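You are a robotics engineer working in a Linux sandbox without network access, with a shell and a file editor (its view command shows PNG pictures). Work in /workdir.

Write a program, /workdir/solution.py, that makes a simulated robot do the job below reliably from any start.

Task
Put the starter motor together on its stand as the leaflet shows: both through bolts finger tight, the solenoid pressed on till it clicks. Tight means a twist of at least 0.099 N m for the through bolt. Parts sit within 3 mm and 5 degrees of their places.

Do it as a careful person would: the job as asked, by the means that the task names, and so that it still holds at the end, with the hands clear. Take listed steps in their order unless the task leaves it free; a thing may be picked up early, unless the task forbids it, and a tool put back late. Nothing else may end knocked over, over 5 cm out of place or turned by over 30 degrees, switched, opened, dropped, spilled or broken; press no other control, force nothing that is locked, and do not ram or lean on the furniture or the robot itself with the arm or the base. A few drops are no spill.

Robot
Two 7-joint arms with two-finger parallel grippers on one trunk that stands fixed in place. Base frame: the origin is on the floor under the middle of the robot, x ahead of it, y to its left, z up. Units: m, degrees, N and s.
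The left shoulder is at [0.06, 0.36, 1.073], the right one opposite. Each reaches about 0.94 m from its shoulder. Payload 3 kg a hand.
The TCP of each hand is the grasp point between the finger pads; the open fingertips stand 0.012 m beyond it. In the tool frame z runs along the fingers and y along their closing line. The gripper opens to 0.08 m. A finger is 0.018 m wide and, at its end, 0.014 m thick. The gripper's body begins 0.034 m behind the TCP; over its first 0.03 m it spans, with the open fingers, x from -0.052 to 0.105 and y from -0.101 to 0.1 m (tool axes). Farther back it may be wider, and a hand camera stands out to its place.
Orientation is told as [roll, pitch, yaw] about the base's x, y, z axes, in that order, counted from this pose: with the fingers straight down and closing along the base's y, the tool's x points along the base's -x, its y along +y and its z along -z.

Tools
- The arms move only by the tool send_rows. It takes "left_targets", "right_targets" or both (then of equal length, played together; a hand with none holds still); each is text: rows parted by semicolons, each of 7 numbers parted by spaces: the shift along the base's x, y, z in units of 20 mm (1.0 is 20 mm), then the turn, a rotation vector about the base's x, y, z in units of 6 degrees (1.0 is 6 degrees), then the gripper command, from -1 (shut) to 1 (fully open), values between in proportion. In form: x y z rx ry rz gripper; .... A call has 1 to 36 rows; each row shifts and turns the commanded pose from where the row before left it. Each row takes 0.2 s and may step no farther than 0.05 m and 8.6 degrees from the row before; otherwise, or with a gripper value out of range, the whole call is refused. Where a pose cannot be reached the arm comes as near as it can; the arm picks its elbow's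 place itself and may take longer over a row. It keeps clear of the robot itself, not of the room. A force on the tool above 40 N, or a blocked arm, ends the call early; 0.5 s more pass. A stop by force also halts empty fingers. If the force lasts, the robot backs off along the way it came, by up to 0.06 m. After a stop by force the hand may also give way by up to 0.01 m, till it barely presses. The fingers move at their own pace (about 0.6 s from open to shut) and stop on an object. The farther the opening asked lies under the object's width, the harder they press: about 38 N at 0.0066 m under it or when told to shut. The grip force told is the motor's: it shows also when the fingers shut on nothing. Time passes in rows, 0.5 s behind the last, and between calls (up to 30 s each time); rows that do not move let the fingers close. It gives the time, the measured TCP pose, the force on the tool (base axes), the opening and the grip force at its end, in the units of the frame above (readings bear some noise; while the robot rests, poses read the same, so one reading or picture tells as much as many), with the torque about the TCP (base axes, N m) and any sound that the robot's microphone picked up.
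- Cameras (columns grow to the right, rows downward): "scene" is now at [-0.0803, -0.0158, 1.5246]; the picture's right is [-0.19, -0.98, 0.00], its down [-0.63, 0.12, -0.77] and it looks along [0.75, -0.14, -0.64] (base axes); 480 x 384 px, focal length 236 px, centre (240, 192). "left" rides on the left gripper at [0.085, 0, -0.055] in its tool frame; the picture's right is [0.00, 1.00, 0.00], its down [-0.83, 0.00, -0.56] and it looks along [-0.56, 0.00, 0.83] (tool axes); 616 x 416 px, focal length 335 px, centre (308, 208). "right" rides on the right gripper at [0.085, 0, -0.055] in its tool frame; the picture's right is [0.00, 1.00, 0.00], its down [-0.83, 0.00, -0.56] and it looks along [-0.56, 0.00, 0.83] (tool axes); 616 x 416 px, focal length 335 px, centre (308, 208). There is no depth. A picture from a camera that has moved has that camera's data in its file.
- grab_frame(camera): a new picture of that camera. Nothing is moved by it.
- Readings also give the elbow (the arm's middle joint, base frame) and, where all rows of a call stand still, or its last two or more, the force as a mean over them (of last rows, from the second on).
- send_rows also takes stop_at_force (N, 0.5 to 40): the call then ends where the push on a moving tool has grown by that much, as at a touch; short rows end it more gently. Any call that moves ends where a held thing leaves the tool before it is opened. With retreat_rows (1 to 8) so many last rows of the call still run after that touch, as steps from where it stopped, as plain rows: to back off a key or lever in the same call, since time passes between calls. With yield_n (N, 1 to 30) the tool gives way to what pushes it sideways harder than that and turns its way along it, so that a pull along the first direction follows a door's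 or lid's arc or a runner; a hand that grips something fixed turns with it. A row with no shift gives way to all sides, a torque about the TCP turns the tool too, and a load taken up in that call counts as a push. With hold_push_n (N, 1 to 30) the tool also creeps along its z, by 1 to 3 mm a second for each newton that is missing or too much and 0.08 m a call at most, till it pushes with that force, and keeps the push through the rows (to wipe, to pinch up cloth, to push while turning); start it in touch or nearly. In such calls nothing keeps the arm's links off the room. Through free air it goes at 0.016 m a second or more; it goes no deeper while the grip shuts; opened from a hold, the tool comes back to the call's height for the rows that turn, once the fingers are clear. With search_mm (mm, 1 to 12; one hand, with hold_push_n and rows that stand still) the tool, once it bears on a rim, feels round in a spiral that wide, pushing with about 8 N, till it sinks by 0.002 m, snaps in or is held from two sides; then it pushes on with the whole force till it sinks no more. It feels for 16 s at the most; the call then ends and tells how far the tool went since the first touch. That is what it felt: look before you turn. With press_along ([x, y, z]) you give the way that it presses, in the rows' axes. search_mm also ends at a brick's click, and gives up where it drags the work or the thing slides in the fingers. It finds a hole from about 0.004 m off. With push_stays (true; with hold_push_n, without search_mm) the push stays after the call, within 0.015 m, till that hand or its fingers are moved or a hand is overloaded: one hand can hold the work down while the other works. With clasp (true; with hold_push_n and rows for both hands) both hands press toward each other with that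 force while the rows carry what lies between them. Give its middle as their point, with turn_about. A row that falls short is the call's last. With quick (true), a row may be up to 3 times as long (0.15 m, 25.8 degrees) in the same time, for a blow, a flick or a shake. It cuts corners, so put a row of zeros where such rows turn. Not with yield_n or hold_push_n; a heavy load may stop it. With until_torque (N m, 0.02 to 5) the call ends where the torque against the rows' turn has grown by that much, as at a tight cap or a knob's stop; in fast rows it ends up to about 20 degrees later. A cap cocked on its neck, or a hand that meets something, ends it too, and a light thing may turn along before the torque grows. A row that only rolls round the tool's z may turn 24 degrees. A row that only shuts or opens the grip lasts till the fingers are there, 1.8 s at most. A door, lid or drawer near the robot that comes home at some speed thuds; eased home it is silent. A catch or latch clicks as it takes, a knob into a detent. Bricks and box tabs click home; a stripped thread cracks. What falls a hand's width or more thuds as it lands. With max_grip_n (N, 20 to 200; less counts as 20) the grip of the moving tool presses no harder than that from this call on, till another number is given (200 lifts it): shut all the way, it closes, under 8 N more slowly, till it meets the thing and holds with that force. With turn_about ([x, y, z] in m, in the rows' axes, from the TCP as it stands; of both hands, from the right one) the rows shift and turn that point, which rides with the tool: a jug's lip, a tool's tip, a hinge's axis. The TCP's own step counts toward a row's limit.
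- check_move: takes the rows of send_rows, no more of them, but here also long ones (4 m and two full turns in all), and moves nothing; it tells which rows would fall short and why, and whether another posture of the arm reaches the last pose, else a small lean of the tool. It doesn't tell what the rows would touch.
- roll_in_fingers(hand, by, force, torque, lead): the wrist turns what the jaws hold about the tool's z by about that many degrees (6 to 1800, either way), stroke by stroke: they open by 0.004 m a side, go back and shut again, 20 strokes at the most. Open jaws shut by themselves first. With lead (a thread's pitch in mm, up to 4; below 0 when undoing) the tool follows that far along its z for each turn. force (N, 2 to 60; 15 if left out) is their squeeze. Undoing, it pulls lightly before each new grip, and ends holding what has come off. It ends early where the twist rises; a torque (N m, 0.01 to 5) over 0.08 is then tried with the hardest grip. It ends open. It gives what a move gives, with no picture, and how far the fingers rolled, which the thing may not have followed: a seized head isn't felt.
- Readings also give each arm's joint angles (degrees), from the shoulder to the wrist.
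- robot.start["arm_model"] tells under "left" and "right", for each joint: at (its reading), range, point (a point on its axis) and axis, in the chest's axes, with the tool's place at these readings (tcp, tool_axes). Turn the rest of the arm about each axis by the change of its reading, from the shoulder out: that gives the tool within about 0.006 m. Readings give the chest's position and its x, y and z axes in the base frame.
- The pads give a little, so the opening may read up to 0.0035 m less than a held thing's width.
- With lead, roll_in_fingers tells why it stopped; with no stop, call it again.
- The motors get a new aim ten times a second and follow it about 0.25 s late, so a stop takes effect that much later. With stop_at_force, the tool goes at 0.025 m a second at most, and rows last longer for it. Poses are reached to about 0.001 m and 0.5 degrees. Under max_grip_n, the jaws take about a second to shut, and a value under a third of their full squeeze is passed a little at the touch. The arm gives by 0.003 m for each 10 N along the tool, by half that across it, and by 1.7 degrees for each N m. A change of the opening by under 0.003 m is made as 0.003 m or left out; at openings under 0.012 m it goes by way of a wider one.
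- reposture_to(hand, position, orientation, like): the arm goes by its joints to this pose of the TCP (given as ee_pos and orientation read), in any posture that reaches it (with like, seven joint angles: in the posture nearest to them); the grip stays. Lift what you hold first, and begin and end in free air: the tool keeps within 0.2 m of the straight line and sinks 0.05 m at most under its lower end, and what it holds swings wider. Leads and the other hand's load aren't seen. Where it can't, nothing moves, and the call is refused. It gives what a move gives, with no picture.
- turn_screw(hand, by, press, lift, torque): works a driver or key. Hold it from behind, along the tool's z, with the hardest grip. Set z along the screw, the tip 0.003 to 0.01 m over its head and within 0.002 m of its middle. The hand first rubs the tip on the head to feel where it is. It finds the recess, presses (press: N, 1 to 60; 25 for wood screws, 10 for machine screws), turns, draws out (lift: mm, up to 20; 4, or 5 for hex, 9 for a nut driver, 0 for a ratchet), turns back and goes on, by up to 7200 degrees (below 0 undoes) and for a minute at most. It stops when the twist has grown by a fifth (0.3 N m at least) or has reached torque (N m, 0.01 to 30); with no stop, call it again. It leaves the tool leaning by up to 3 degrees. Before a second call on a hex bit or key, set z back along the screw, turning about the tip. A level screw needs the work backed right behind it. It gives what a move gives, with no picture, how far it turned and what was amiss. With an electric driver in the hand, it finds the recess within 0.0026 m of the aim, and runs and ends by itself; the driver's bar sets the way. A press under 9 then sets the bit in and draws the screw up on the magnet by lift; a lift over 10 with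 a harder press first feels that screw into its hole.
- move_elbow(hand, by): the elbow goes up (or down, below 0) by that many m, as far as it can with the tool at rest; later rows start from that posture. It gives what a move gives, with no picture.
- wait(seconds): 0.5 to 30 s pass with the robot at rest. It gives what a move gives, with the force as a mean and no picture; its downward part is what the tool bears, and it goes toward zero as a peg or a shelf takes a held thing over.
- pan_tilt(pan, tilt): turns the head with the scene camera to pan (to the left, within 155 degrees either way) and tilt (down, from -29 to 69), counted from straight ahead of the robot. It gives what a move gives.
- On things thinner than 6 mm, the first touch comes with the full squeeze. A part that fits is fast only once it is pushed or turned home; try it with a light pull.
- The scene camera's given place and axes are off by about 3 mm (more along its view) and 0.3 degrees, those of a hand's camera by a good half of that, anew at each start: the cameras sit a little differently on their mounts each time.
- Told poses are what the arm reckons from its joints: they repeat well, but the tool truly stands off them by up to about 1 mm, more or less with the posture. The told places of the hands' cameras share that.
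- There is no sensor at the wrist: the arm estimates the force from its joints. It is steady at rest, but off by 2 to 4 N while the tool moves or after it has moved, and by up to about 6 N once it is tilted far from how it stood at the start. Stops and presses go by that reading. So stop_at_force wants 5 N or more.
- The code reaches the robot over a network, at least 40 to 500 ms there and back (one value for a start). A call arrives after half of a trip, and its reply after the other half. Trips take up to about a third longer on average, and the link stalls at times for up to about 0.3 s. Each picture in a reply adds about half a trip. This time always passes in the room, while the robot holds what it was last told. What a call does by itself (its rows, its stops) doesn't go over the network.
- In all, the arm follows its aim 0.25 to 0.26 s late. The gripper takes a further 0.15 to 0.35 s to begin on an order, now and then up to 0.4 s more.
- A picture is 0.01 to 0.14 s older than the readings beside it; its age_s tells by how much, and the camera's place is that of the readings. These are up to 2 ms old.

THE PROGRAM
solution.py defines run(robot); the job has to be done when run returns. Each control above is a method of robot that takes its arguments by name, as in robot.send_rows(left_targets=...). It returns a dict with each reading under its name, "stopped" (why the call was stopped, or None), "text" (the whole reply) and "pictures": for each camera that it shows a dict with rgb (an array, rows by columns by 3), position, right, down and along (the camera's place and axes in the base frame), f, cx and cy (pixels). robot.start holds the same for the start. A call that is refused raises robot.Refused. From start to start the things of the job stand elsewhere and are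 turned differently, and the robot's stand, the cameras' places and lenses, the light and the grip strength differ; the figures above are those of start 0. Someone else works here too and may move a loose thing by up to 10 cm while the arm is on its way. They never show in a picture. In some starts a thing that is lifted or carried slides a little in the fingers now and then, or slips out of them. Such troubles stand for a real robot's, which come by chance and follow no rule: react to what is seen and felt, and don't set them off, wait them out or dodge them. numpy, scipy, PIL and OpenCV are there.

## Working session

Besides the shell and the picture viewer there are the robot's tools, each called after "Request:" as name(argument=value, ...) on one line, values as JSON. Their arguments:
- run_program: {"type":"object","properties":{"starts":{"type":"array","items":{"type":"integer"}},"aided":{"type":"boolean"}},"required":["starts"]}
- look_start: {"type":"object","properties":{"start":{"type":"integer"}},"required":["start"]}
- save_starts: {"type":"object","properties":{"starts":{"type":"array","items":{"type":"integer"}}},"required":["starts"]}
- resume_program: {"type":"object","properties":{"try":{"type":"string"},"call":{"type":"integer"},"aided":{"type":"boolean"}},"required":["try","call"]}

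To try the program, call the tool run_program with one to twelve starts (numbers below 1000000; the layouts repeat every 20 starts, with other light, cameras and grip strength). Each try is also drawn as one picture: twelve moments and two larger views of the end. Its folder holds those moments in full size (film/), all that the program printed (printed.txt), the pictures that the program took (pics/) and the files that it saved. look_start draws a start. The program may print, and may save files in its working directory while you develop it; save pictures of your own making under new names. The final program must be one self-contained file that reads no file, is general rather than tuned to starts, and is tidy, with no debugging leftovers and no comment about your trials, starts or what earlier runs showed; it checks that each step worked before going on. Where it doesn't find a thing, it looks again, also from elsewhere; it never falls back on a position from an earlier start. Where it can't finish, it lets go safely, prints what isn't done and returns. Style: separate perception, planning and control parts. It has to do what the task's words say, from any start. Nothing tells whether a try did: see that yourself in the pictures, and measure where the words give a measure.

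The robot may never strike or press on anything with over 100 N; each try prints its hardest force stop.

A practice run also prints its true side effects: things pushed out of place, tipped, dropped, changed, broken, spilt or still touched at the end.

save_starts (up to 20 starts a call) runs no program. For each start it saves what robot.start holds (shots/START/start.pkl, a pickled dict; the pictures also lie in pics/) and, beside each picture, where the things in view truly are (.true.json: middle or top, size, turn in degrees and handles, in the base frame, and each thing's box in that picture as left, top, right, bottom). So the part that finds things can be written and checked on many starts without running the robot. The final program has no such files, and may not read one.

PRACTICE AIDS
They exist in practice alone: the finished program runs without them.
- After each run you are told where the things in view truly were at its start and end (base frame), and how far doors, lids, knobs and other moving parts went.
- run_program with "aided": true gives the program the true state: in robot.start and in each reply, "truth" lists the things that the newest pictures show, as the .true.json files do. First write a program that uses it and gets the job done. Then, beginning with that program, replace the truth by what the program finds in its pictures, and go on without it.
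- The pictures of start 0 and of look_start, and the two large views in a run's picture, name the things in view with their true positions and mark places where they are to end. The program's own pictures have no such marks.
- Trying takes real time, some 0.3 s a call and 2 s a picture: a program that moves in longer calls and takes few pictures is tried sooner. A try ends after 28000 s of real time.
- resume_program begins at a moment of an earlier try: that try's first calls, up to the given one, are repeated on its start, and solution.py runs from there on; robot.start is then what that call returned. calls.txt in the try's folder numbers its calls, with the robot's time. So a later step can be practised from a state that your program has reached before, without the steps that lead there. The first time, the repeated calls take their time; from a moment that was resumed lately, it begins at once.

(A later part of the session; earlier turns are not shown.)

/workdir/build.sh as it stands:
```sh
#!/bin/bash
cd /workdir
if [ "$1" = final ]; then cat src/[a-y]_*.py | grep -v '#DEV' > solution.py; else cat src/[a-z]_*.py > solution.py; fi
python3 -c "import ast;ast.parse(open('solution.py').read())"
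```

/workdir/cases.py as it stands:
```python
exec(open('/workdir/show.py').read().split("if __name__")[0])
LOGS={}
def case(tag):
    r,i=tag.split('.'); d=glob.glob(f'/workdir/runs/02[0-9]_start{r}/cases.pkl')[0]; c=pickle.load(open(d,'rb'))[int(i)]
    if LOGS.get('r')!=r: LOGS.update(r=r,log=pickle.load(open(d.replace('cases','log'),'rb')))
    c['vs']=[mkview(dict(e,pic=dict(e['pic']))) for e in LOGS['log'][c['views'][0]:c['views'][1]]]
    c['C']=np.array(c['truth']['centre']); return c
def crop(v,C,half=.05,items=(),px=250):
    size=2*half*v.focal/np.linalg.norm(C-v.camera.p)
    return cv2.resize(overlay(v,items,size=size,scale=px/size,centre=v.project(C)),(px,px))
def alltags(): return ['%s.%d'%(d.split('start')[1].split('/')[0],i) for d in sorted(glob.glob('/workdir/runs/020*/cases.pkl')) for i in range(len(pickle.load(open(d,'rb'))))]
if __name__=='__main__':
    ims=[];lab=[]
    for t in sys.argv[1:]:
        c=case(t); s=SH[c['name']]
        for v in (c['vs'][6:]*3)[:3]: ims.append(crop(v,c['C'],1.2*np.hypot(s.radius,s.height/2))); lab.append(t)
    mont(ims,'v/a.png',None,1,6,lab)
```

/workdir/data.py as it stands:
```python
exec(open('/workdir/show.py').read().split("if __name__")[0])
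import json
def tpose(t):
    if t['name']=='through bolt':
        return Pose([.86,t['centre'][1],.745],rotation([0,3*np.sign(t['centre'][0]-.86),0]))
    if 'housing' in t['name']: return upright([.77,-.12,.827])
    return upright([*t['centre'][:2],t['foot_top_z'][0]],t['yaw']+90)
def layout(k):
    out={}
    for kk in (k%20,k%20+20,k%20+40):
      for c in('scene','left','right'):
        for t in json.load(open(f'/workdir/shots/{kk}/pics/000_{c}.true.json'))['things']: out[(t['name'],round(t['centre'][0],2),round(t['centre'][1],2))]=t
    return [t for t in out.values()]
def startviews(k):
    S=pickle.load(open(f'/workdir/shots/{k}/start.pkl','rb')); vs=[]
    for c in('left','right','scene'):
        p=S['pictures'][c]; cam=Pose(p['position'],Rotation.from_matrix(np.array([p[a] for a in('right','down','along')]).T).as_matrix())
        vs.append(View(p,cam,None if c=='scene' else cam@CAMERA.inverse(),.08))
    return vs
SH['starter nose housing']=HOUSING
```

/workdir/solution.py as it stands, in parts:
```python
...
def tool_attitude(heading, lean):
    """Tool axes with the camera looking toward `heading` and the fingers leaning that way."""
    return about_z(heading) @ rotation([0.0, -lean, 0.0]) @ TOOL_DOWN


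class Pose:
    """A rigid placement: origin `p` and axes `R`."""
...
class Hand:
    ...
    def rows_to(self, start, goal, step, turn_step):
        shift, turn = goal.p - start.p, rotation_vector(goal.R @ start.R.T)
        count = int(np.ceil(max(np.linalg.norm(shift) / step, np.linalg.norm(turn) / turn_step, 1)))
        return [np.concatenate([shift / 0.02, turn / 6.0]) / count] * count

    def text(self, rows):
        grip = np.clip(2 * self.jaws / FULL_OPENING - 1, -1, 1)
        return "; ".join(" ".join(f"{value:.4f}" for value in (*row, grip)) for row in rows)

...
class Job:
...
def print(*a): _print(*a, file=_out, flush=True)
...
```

```bash
cd /workdir; cat t10.py; cat t6.py; grep -B6 -A3 "left the tool" runs/018*/out.txt runs/017*/out.txt | cut -c1-230 | grep -v "^--" | head -60
```

```text
exec(open("cases.py").read().rsplit("if __name__",1)[0])
import time,os
OUT={}
mode=sys.argv[1]; tags=sys.argv[2:] or alltags()
if tags[0] in('even','odd'): tags=alltags()[tags[0]=='odd'::2]
ims=[];lab=[]
for tag in tags:
    c=case(tag); s=SH[c['name']]; C=c['C']
    if C[2]<.7: continue
    placed=[(SH[n],Pose(p,R)) for n,p,R in c['known'] if n!='rack' and (n=='nose housing' or any(t['name']==n and flat_distance(t['centre'],p)<.008 for t in c['all']))]
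    placed.append((LUGS,placed[0][1])); r,k=tag.split('.'); near=pickle.load(open('v/near.pkl','rb')) if os.path.exists('v/near.pkl') else {}
    for t in c['all']:
        if t['name'] in SH and np.linalg.norm(t['centre']-C)>.005 and not any(flat_distance(t['centre'],p.p)<.008 for _,p in placed):
            sh=SH[t['name']]; o=[Pose(*v) for g,v in near.items() if g.startswith(r) and np.linalg.norm(Pose(*v).apply(sh.middle)-t['centre'])<.005]
            if o or t['tilt']<5: placed.append((sh,o[0] if o else upright(t['centre']-sh.middle,t['yaw']+90)))
    t0=time.time()
    if mode=='far':
        space=np.concatenate([grid(([1,0,0],.19,.005),([0,1,0],.45,.005),(UP,.018,.009))+[.71,-.12,.764],grid(([1,0,0],.07,.007),([0,1,0],.1,.007),(UP,.09,.01))+[.77,-.13,.88]])
        vs=c['vs'][:6]; F=find_fallen(s,space,vs,placed,.74,6)
    else:
        vs=c['vs'][6:]; F=find_fallen(s,grid(*[(a,.012,.004) for a in np.eye(3)])+C+[.003,-.002,.004],vs,placed,.74,1)
    if not F: print(tag,c['name'],'NONE'); continue
    m,f=F[0]; e=np.linalg.norm(f.pose.apply(s.middle)-C)*1e3
    OUT[tag]=(f.pose.p,f.pose.R); rank=len({tuple(np.round(g.pose.apply(s.middle)/.05)) for m2,g in F if m2>max([m3 for m3,h in F if np.linalg.norm(h.pose.apply(s.middle)-C)<.025] or [-9])})
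    alt=[(m2,g) for m2,g in F if np.linalg.norm(g.pose.apply(s.middle)-f.pose.apply(s.middle))>.02 or (mode!='far' and g.pose.R[:,2]@f.pose.R[:,2]<.9)]
    dt=abs(f.pose.tilt-c['truth']['tilt']); dt=min(dt,abs(180-f.pose.tilt-c['truth']['tilt'])) if s in(PLANET,YOKE) else dt
    bad=e>(15 if mode=='far' else 2.5) or (mode!='far' and dt>4)
    print(tag,c['name'][:14],'%.0fs'%(time.time()-t0),'e%.1f tilt %d/%d m%.2f s%.2f'%(e,f.pose.tilt,c['truth']['tilt'],m,f.support),'alt %.2f'%alt[0][0] if alt else '','BAD r%d'%rank if bad else '',flush=True)
    if bad or len(sys.argv)>3:
        if mode=='far':
            for P in (f.pose.apply(s.middle),C): v=clearest(vs,s,Pose(P-s.middle),(),1)[0]; ims.append(crop(v,P,.07,[(s,f.pose)])); lab.append(tag)
        else:
          for v in (c['vs'][6:]*2)[:2]: ims.append(crop(v,C,1.2*np.hypot(s.radius,s.height/2),[(s,f.pose)])); lab.append(tag)
if ims: mont(ims[:30],'v/%s.png'%(sys.argv[2] if sys.argv[2] in('even','odd') else 'a'),None,1,6,lab)

if mode=='near': pickle.dump(OUT,open('v/near_%s.pkl'%sys.argv[2],'wb'))
exec(open('data.py').read())
import time
def dev_mm(v): return (np.asarray(v)*1e3).round(1)
def dev_note(*a): 
    if '-v' in sys.argv: print(*a)
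for k in sys.argv[1:]:
    if k=='-v': continue
    log=load(k); vs=[mkview(log[i]) for i in (0,3,7)]
    t0=time.time()
    f=find_housing(grid(([1,0,0],.22,.012),([0,1,0],.45,.012),(UP,.1,.02))+[.7,-.1,.82],vs)
    print(k,'%.1fs'%(time.time()-t0),f and (dev_mm(f.pose.p),round(f.pose.yaw,1),round(f.support,2)))
runs/018_start12/out.txt-===== brush holder 491.0
runs/018_start12/out.txt-plan brush holder right 0.0 45.0 56 67 None
runs/018_start12/out.txt-glide right [ 0.  -0.2 -0.3] [-0.   0.1  0.2] 
runs/018_start12/out.txt-glide right [-0.   0.1 -0.2] [-0.1 -0.1 -0.2] 
runs/018_start12/out.txt-  fit 65 hover brush holder moved [ 0.4 -0.5 -0.5] [-0.   0.  -2.2] sup 0.76/546 at [737.5  28.2 739.7] yaw -13.0
runs/018_start12/out.txt-grip [-0.   0.1 -0.1] 0.0452 28.2 [0.5 0.4 1. ]
runs/018_start12/out.txt:   TEXT ['heard: thud', 'stopped in row 7 (right hand): the held thing left the tool; the commanded pose is now the measured one']
runs/018_start12/out.txt-brush holder: it slipped out of the fingers; trying again
runs/018_start12/out.txt-SETBACK at call 220 [('left', array([ 500.7,  448.9, 1049.9]), 0.0801), ('right', array([747.2, -18.8, 926.3]), 0.0)]
runs/018_start12/out.txt-  TRUTH brush holder [0.661, 0.16, 0.748] [0.74, 0.756] yaw -42.0 tilt 180
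runs/018_start13/out.txt-glide left [-0.2  0.1  0.9] [-0.1 -0.  -0. ] 
runs/018_start13/out.txt-glide left [-0.7 -0.4  0.2] [-0.  -0.2 -0.1] 
runs/018_start13/out.txt-glide right [-0.3  0.8 -1.2] [-0.1  0.1  0. ] 
runs/018_start13/out.txt-glide right [-0.8  0.7 -0.2] [-0.   0.  -0.1] 
runs/018_start13/out.txt-  fit 53 hover field yoke moved [-0.1 -0.3 -0.1] [0. 0. 0.] sup 0.78/414 at [ 730.7 -278.3  739.4] yaw 0.0
runs/018_start13/out.txt-grip [-0.7  0.2 -0.1] 0.0597 31.5 [2.  0.5 1.2]
runs/018_start13/out.txt:   TEXT ['stopped in row 5 (right hand): the held thing left the tool; the commanded pose is now the measured one']
runs/018_start13/out.txt-field yoke: it slipped out of the fingers; trying again
runs/018_start13/out.txt-SETBACK at call 200 [('left', array([ 499.1,  450. , 1050.3]), 0.08), ('right', array([ 739.4, -240.9,  911.7]), 0.0)]
runs/018_start13/out.txt-  TRUTH field yoke [0.769, -0.343, 0.77] [0.736, 0.804] yaw -130.0 tilt 90
runs/018_start8/out.txt-===== through bolt 466.4
runs/018_start8/out.txt-plan through bolt right 0.0 0.0 0 12 None
runs/018_start8/out.txt-glide right [0.  0.7 1.4] [0.  0.  0.1] 
runs/018_start8/out.txt-glide right [-0.3  0.1  0.7] [-0.1 -0.2 -0. ] 
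runs/018_start8/out.txt-  fit 73 hover through bolt moved [-0.4 -0.1  0.2] [ 0.2  0.5 -0.2] sup 0.70/132 at [ 860.8 -359.1  744.5] yaw 1.2
runs/018_start8/out.txt-grip [0.8 0.3 0.1] 0.0122 43.0 [-0.2  2.5  4. ]
runs/018_start8/out.txt:   TEXT ['stopped in row 6 (right hand): the held thing left the tool; the commanded pose is now the measured one']
runs/018_start8/out.txt-through bolt: it slipped out of the fingers; trying again
runs/018_start8/out.txt-SETBACK at call 257 [('left', array([ 500.3,  450.2, 1049.8]), 0.08), ('right', array([ 853.1, -359.2,  904.9]), 0.0)]
runs/018_start8/out.txt-  TRUTH through bolt [0.86, -0.357, 0.813] [0.745, 0.88] yaw -90.0 tilt 2
runs/018_start8/out.txt-plan solenoid right 38.0 90.0 83 102 None
runs/018_start8/out.txt-glide right [ 0.2 -0.1 -0.5] [ 0.  -0.1 -0. ] 
runs/018_start8/out.txt-glide right [-0.8  0.8 -0.4] [ 0.1  0.1 -0.2] 
runs/018_start8/out.txt-glide right [-1.6  0.9 -0.7] [0.1 0.1 0.1] 
runs/018_start8/out.txt-  fit 91 hover solenoid moved [ 0.7 -0.6 -0.2] [-0.  -0.  -2.5] sup 0.61/547 at [ 600.2 -254.4  739.1] yaw 4.8
runs/018_start8/out.txt-grip [-0.5  0.4 -0.8] 0.0432 43.1 [ 1.   2.8 -0.7]
runs/018_start8/out.txt:   TEXT ['stopped in row 6 (right hand): the held thing left the tool; the commanded pose is now the measured one']
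runs/018_start8/out.txt-solenoid: it slipped out of the fingers; trying again
runs/018_start8/out.txt-SETBACK at call 320 [('left', array([ 500.5,  450.1, 1050. ]), 0.08), ('right', array([ 685.5, -214.5,  883.7]), 0.0016)]
runs/018_start8/out.txt-  TRUTH solenoid [0.606, -0.234, 0.762] [0.737, 0.787] yaw -91.0 tilt 90
```

```bash
cd /workdir; ./build.sh; cat >> solution.py <<'EOF'

def _run(robot):
    job=Job(robot); L,R=job.hands
    def rows(h,*goals):
        out=[]
        for a,b in zip((h.aim,)+goals,goals): out+=h.rows_to(a,b,.3,45.)
        return h.text(out)
    for name,goals in [('ok',(Pose([.6,.1,.9],tool_attitude(0,20)),Pose([.6,.1,.8],tool_attitude(40,-50)))),
                       ('far',(Pose([.6,.1,.9],tool_attitude(0,20)),Pose([1.1,.1,.8],tool_attitude(0,0)))),
                       ('twist',(Pose([.6,.1,.9],tool_attitude(90,0)),Pose([.6,.1,.9],tool_attitude(170,0)))),
                       ('back',(Pose([.6,.1,.9],tool_attitude(0,-40)),Pose([.6,.1,.8],tool_attitude(0,-65)))),
                       ('self',(Pose([.4,-.6,1.04],tool_attitude(-40,0)),))]:
        t=time.time(); r=robot.check_move(left_targets=rows(L,*goals)); print(name,time.time()-t,r)
EOF
```

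```text
(no output)
```

Request:
run_program(starts=[0], aided=true)

```text
start 0: the program ran to its end; ended at 1 s after 5 calls; force stops 0; side effects: none; picture: runs/021_start0/film.png
truly, at the start (base frame, m): pinion drive middle [0.632, 0.039, 0.763], turned -73.0 degrees; ring gear middle [0.625, 0.135, 0.752], turned -65.0 degrees; planet carrier middle [0.86, 0.06, 0.79], turned -90.0 degrees; planet gear middle [0.647, -0.058, 0.746], turned -114.0 degrees; planet gear middle [0.646, -0.137, 0.746], turned -81.0 degrees; gear cover middle [0.759, 0.185, 0.749], turned -62.0 degrees; armature middle [0.86, 0.14, 0.798], turned -90.0 degrees; field yoke middle [0.79, -0.313, 0.774], turned -78.0 degrees; brush holder middle [0.754, 0.044, 0.748], turned -117.0 degrees; end cover middle [0.727, -0.399, 0.755], turned -88.0 degrees; through bolt middle [0.857, -0.36, 0.812], turned -90.0 degrees; through bolt middle [0.863, -0.415, 0.812], turned -90.0 degrees; solenoid middle [0.651, -0.316, 0.777], turned -65.0 degrees
truly, at the end (base frame, m): pinion drive middle [0.632, 0.039, 0.763], turned -73.0 degrees; ring gear middle [0.625, 0.135, 0.752], turned -65.0 degrees; planet carrier middle [0.86, 0.06, 0.79], turned -90.0 degrees; planet gear middle [0.647, -0.058, 0.746], turned -114.0 degrees; planet gear middle [0.646, -0.137, 0.746], turned -81.0 degrees; gear cover middle [0.759, 0.185, 0.749], turned -62.0 degrees; armature middle [0.86, 0.14, 0.798], turned -90.0 degrees; field yoke middle [0.79, -0.313, 0.774], turned -78.0 degrees; brush holder middle [0.754, 0.044, 0.748], turned -117.0 degrees; end cover middle [0.727, -0.399, 0.755], turned -88.0 degrees; through bolt middle [0.857, -0.36, 0.812], turned -90.0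 degrees; through bolt middle [0.863, -0.415, 0.812], turned -90.0 degrees; solenoid middle [0.651, -0.316, 0.777], turned -65.0 degrees
```

```bash
cd /workdir; cat runs/021*/out.txt | cut -c1-1200
```

```text
ok 0.2212226390838623 {'stopped': None, 'text': 'every row is in reach', 'every row is in reach': '', 'truth': [{'name': 'pinion drive', 'centre': [0.632, 0.039, 0.763], 'size': [0.04, 0.04, 0.046], 'yaw': -73.0, 'tilt': 0, 'foot_top_z': [0.74, 0.786]}, {'name': 'ring gear', 'centre': [0.625, 0.135, 0.752], 'size': [0.06, 0.06, 0.024], 'yaw': -65.0, 'tilt': 0, 'foot_top_z': [0.74, 0.765]}, {'name': 'planet carrier', 'centre': [0.86, 0.06, 0.79], 'size': [0.042, 0.042, 0.091], 'yaw': -90.0, 'tilt': 0, 'foot_top_z': [0.745, 0.836]}, {'name': 'planet gear', 'centre': [0.647, -0.058, 0.746], 'size': [0.017, 0.017, 0.013], 'yaw': -114.0, 'tilt': 0, 'foot_top_z': [0.74, 0.753]}, {'name': 'planet gear', 'centre': [0.646, -0.137, 0.746], 'size': [0.017, 0.017, 0.013], 'yaw': -81.0, 'tilt': 0, 'foot_top_z': [0.74, 0.753]}, {'name': 'gear cover', 'centre': [0.759, 0.185, 0.749], 'size': [0.067, 0.067, 0.019], 'yaw': -62.0, 'tilt': 0, 'foot_top_z': [0.74, 0.759]}, {'name': 'armature', 'centre': [0.86, 0.14, 0.798], 'size': [0.046, 0.046, 0.106], 'yaw': -90.0, 'tilt': 0, 'foot_top_z': [0.745, 0.851]}, {'name': 'field yoke', 'centre': [0.79, -0.313, 0.774], 'size': [0.06, 0.06, 0.068], 'yaw': -
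far 0.5121734142303467 {'stopped': None, 'text': 'left hand would fall short: row 3 (row 3: the arm is stretched; short by 0.247 m and 9.0 degrees; no clear posture reaches the last pose from here)', 'left hand would fall short': 'row 3 (row 3: the arm is stretched; short by 0.247 m and 9.0 degrees; no clear posture reaches the last pose from here)', 'truth': [{'name': 'pinion drive', 'centre': [0.632, 0.039, 0.763], 'size': [0.04, 0.04, 0.046], 'yaw': -73.0, 'tilt': 0, 'foot_top_z': [0.74, 0.786]}, {'name': 'ring gear', 'centre': [0.625, 0.135, 0.752], 'size': [0.06, 0.06, 0.024], 'yaw': -65.0, 'tilt': 0, 'foot_top_z': [0.74, 0.765]}, {'name': 'planet carrier', 'centre': [0.86, 0.06, 0.79], 'size': [0.042, 0.042, 0.091], 'yaw': -90.0, 'tilt': 0, 'foot_top_z': [0.745, 0.836]}, {'name': 'planet gear', 'centre': [0.647, -0.058, 0.746], 'size': [0.017, 0.017, 0.013], 'yaw': -114.0, 'tilt': 0, 'foot_top_z': [0.74, 0.753]}, {'name': 'planet gear', 'centre': [0.646, -0.137, 0.746], 'size': [0.017, 0.017, 0.013], 'yaw': -81.0, 'tilt': 0, 'foot_top_z': [0.74, 0.753]}, {'name': 'gear cover', 'centre': [0.759, 0.185, 0.749], 'size': [0.067, 0.067, 0.019], 'yaw': -62.0, 'tilt': 0, 'foot_top_z
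twist 0.4452061653137207 {'stopped': None, 'text': 'left hand would fall short: row 5 (row 5: joint 7 at its end (1 is at the shoulder); short by 0.001 m and 34.0 degrees; another posture of the arm reaches the last pose)', 'left hand would fall short': 'row 5 (row 5: joint 7 at its end (1 is at the shoulder); short by 0.001 m and 34.0 degrees; another posture of the arm reaches the last pose)', 'truth': [{'name': 'pinion drive', 'centre': [0.632, 0.039, 0.763], 'size': [0.04, 0.04, 0.046], 'yaw': -73.0, 'tilt': 0, 'foot_top_z': [0.74, 0.786]}, {'name': 'ring gear', 'centre': [0.625, 0.135, 0.752], 'size': [0.06, 0.06, 0.024], 'yaw': -65.0, 'tilt': 0, 'foot_top_z': [0.74, 0.765]}, {'name': 'planet carrier', 'centre': [0.86, 0.06, 0.79], 'size': [0.042, 0.042, 0.091], 'yaw': -90.0, 'tilt': 0, 'foot_top_z': [0.745, 0.836]}, {'name': 'planet gear', 'centre': [0.647, -0.058, 0.746], 'size': [0.017, 0.017, 0.013], 'yaw': -114.0, 'tilt': 0, 'foot_top_z': [0.74, 0.753]}, {'name': 'planet gear', 'centre': [0.646, -0.137, 0.746], 'size': [0.017, 0.017, 0.013], 'yaw': -81.0, 'tilt': 0, 'foot_top_z': [0.74, 0.753]}, {'name': 'gear cover', 'centre': [0.759, 0.185, 0.749], 'size': [0.067, 0.067
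back 0.38384485244750977 {'stopped': None, 'text': 'left hand would fall short: row 2 (row 2: the arm is stretched; short by 0.019 m and 5.0 degrees; no clear posture reaches the last pose from here; it does with the tool turned by [0.0, -30.0, 0.0] degrees about the base axes)', 'left hand would fall short': 'row 2 (row 2: the arm is stretched; short by 0.019 m and 5.0 degrees; no clear posture reaches the last pose from here; it does with the tool turned by [0.0, -30.0, 0.0] degrees about the base axes)', 'truth': [{'name': 'pinion drive', 'centre': [0.632, 0.039, 0.763], 'size': [0.04, 0.04, 0.046], 'yaw': -73.0, 'tilt': 0, 'foot_top_z': [0.74, 0.786]}, {'name': 'ring gear', 'centre': [0.625, 0.135, 0.752], 'size': [0.06, 0.06, 0.024], 'yaw': -65.0, 'tilt': 0, 'foot_top_z': [0.74, 0.765]}, {'name': 'planet carrier', 'centre': [0.86, 0.06, 0.79], 'size': [0.042, 0.042, 0.091], 'yaw': -90.0, 'tilt': 0, 'foot_top_z': [0.745, 0.836]}, {'name': 'planet gear', 'centre': [0.647, -0.058, 0.746], 'size': [0.017, 0.017, 0.013], 'yaw': -114.0, 'tilt': 0, 'foot_top_z': [0.74, 0.753]}, {'name': 'planet gear', 'centre': [0.646, -0.137, 0.746], 'size': [0.017, 0.017, 0.013], 'yaw': -81.0, 'til
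self 0.4873509407043457 {'stopped': None, 'text': 'left hand would fall short: row 3 (row 3: the arm is stretched; short by 0.282 m and 13.0 degrees; no clear posture reaches the last pose from here)', 'left hand would fall short': 'row 3 (row 3: the arm is stretched; short by 0.282 m and 13.0 degrees; no clear posture reaches the last pose from here)', 'truth': [{'name': 'pinion drive', 'centre': [0.632, 0.039, 0.763], 'size': [0.04, 0.04, 0.046], 'yaw': -73.0, 'tilt': 0, 'foot_top_z': [0.74, 0.786]}, {'name': 'ring gear', 'centre': [0.625, 0.135, 0.752], 'size': [0.06, 0.06, 0.024], 'yaw': -65.0, 'tilt': 0, 'foot_top_z': [0.74, 0.765]}, {'name': 'planet carrier', 'centre': [0.86, 0.06, 0.79], 'size': [0.042, 0.042, 0.091], 'yaw': -90.0, 'tilt': 0, 'foot_top_z': [0.745, 0.836]}, {'name': 'planet gear', 'centre': [0.647, -0.058, 0.746], 'size': [0.017, 0.017, 0.013], 'yaw': -114.0, 'tilt': 0, 'foot_top_z': [0.74, 0.753]}, {'name': 'planet gear', 'centre': [0.646, -0.137, 0.746], 'size': [0.017, 0.017, 0.013], 'yaw': -81.0, 'tilt': 0, 'foot_top_z': [0.74, 0.753]}, {'name': 'gear cover', 'centre': [0.759, 0.185, 0.749], 'size': [0.067, 0.067, 0.019], 'yaw': -62.0, 'tilt': 0, 'foot_to
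END real 2 calls 5 views 0
```

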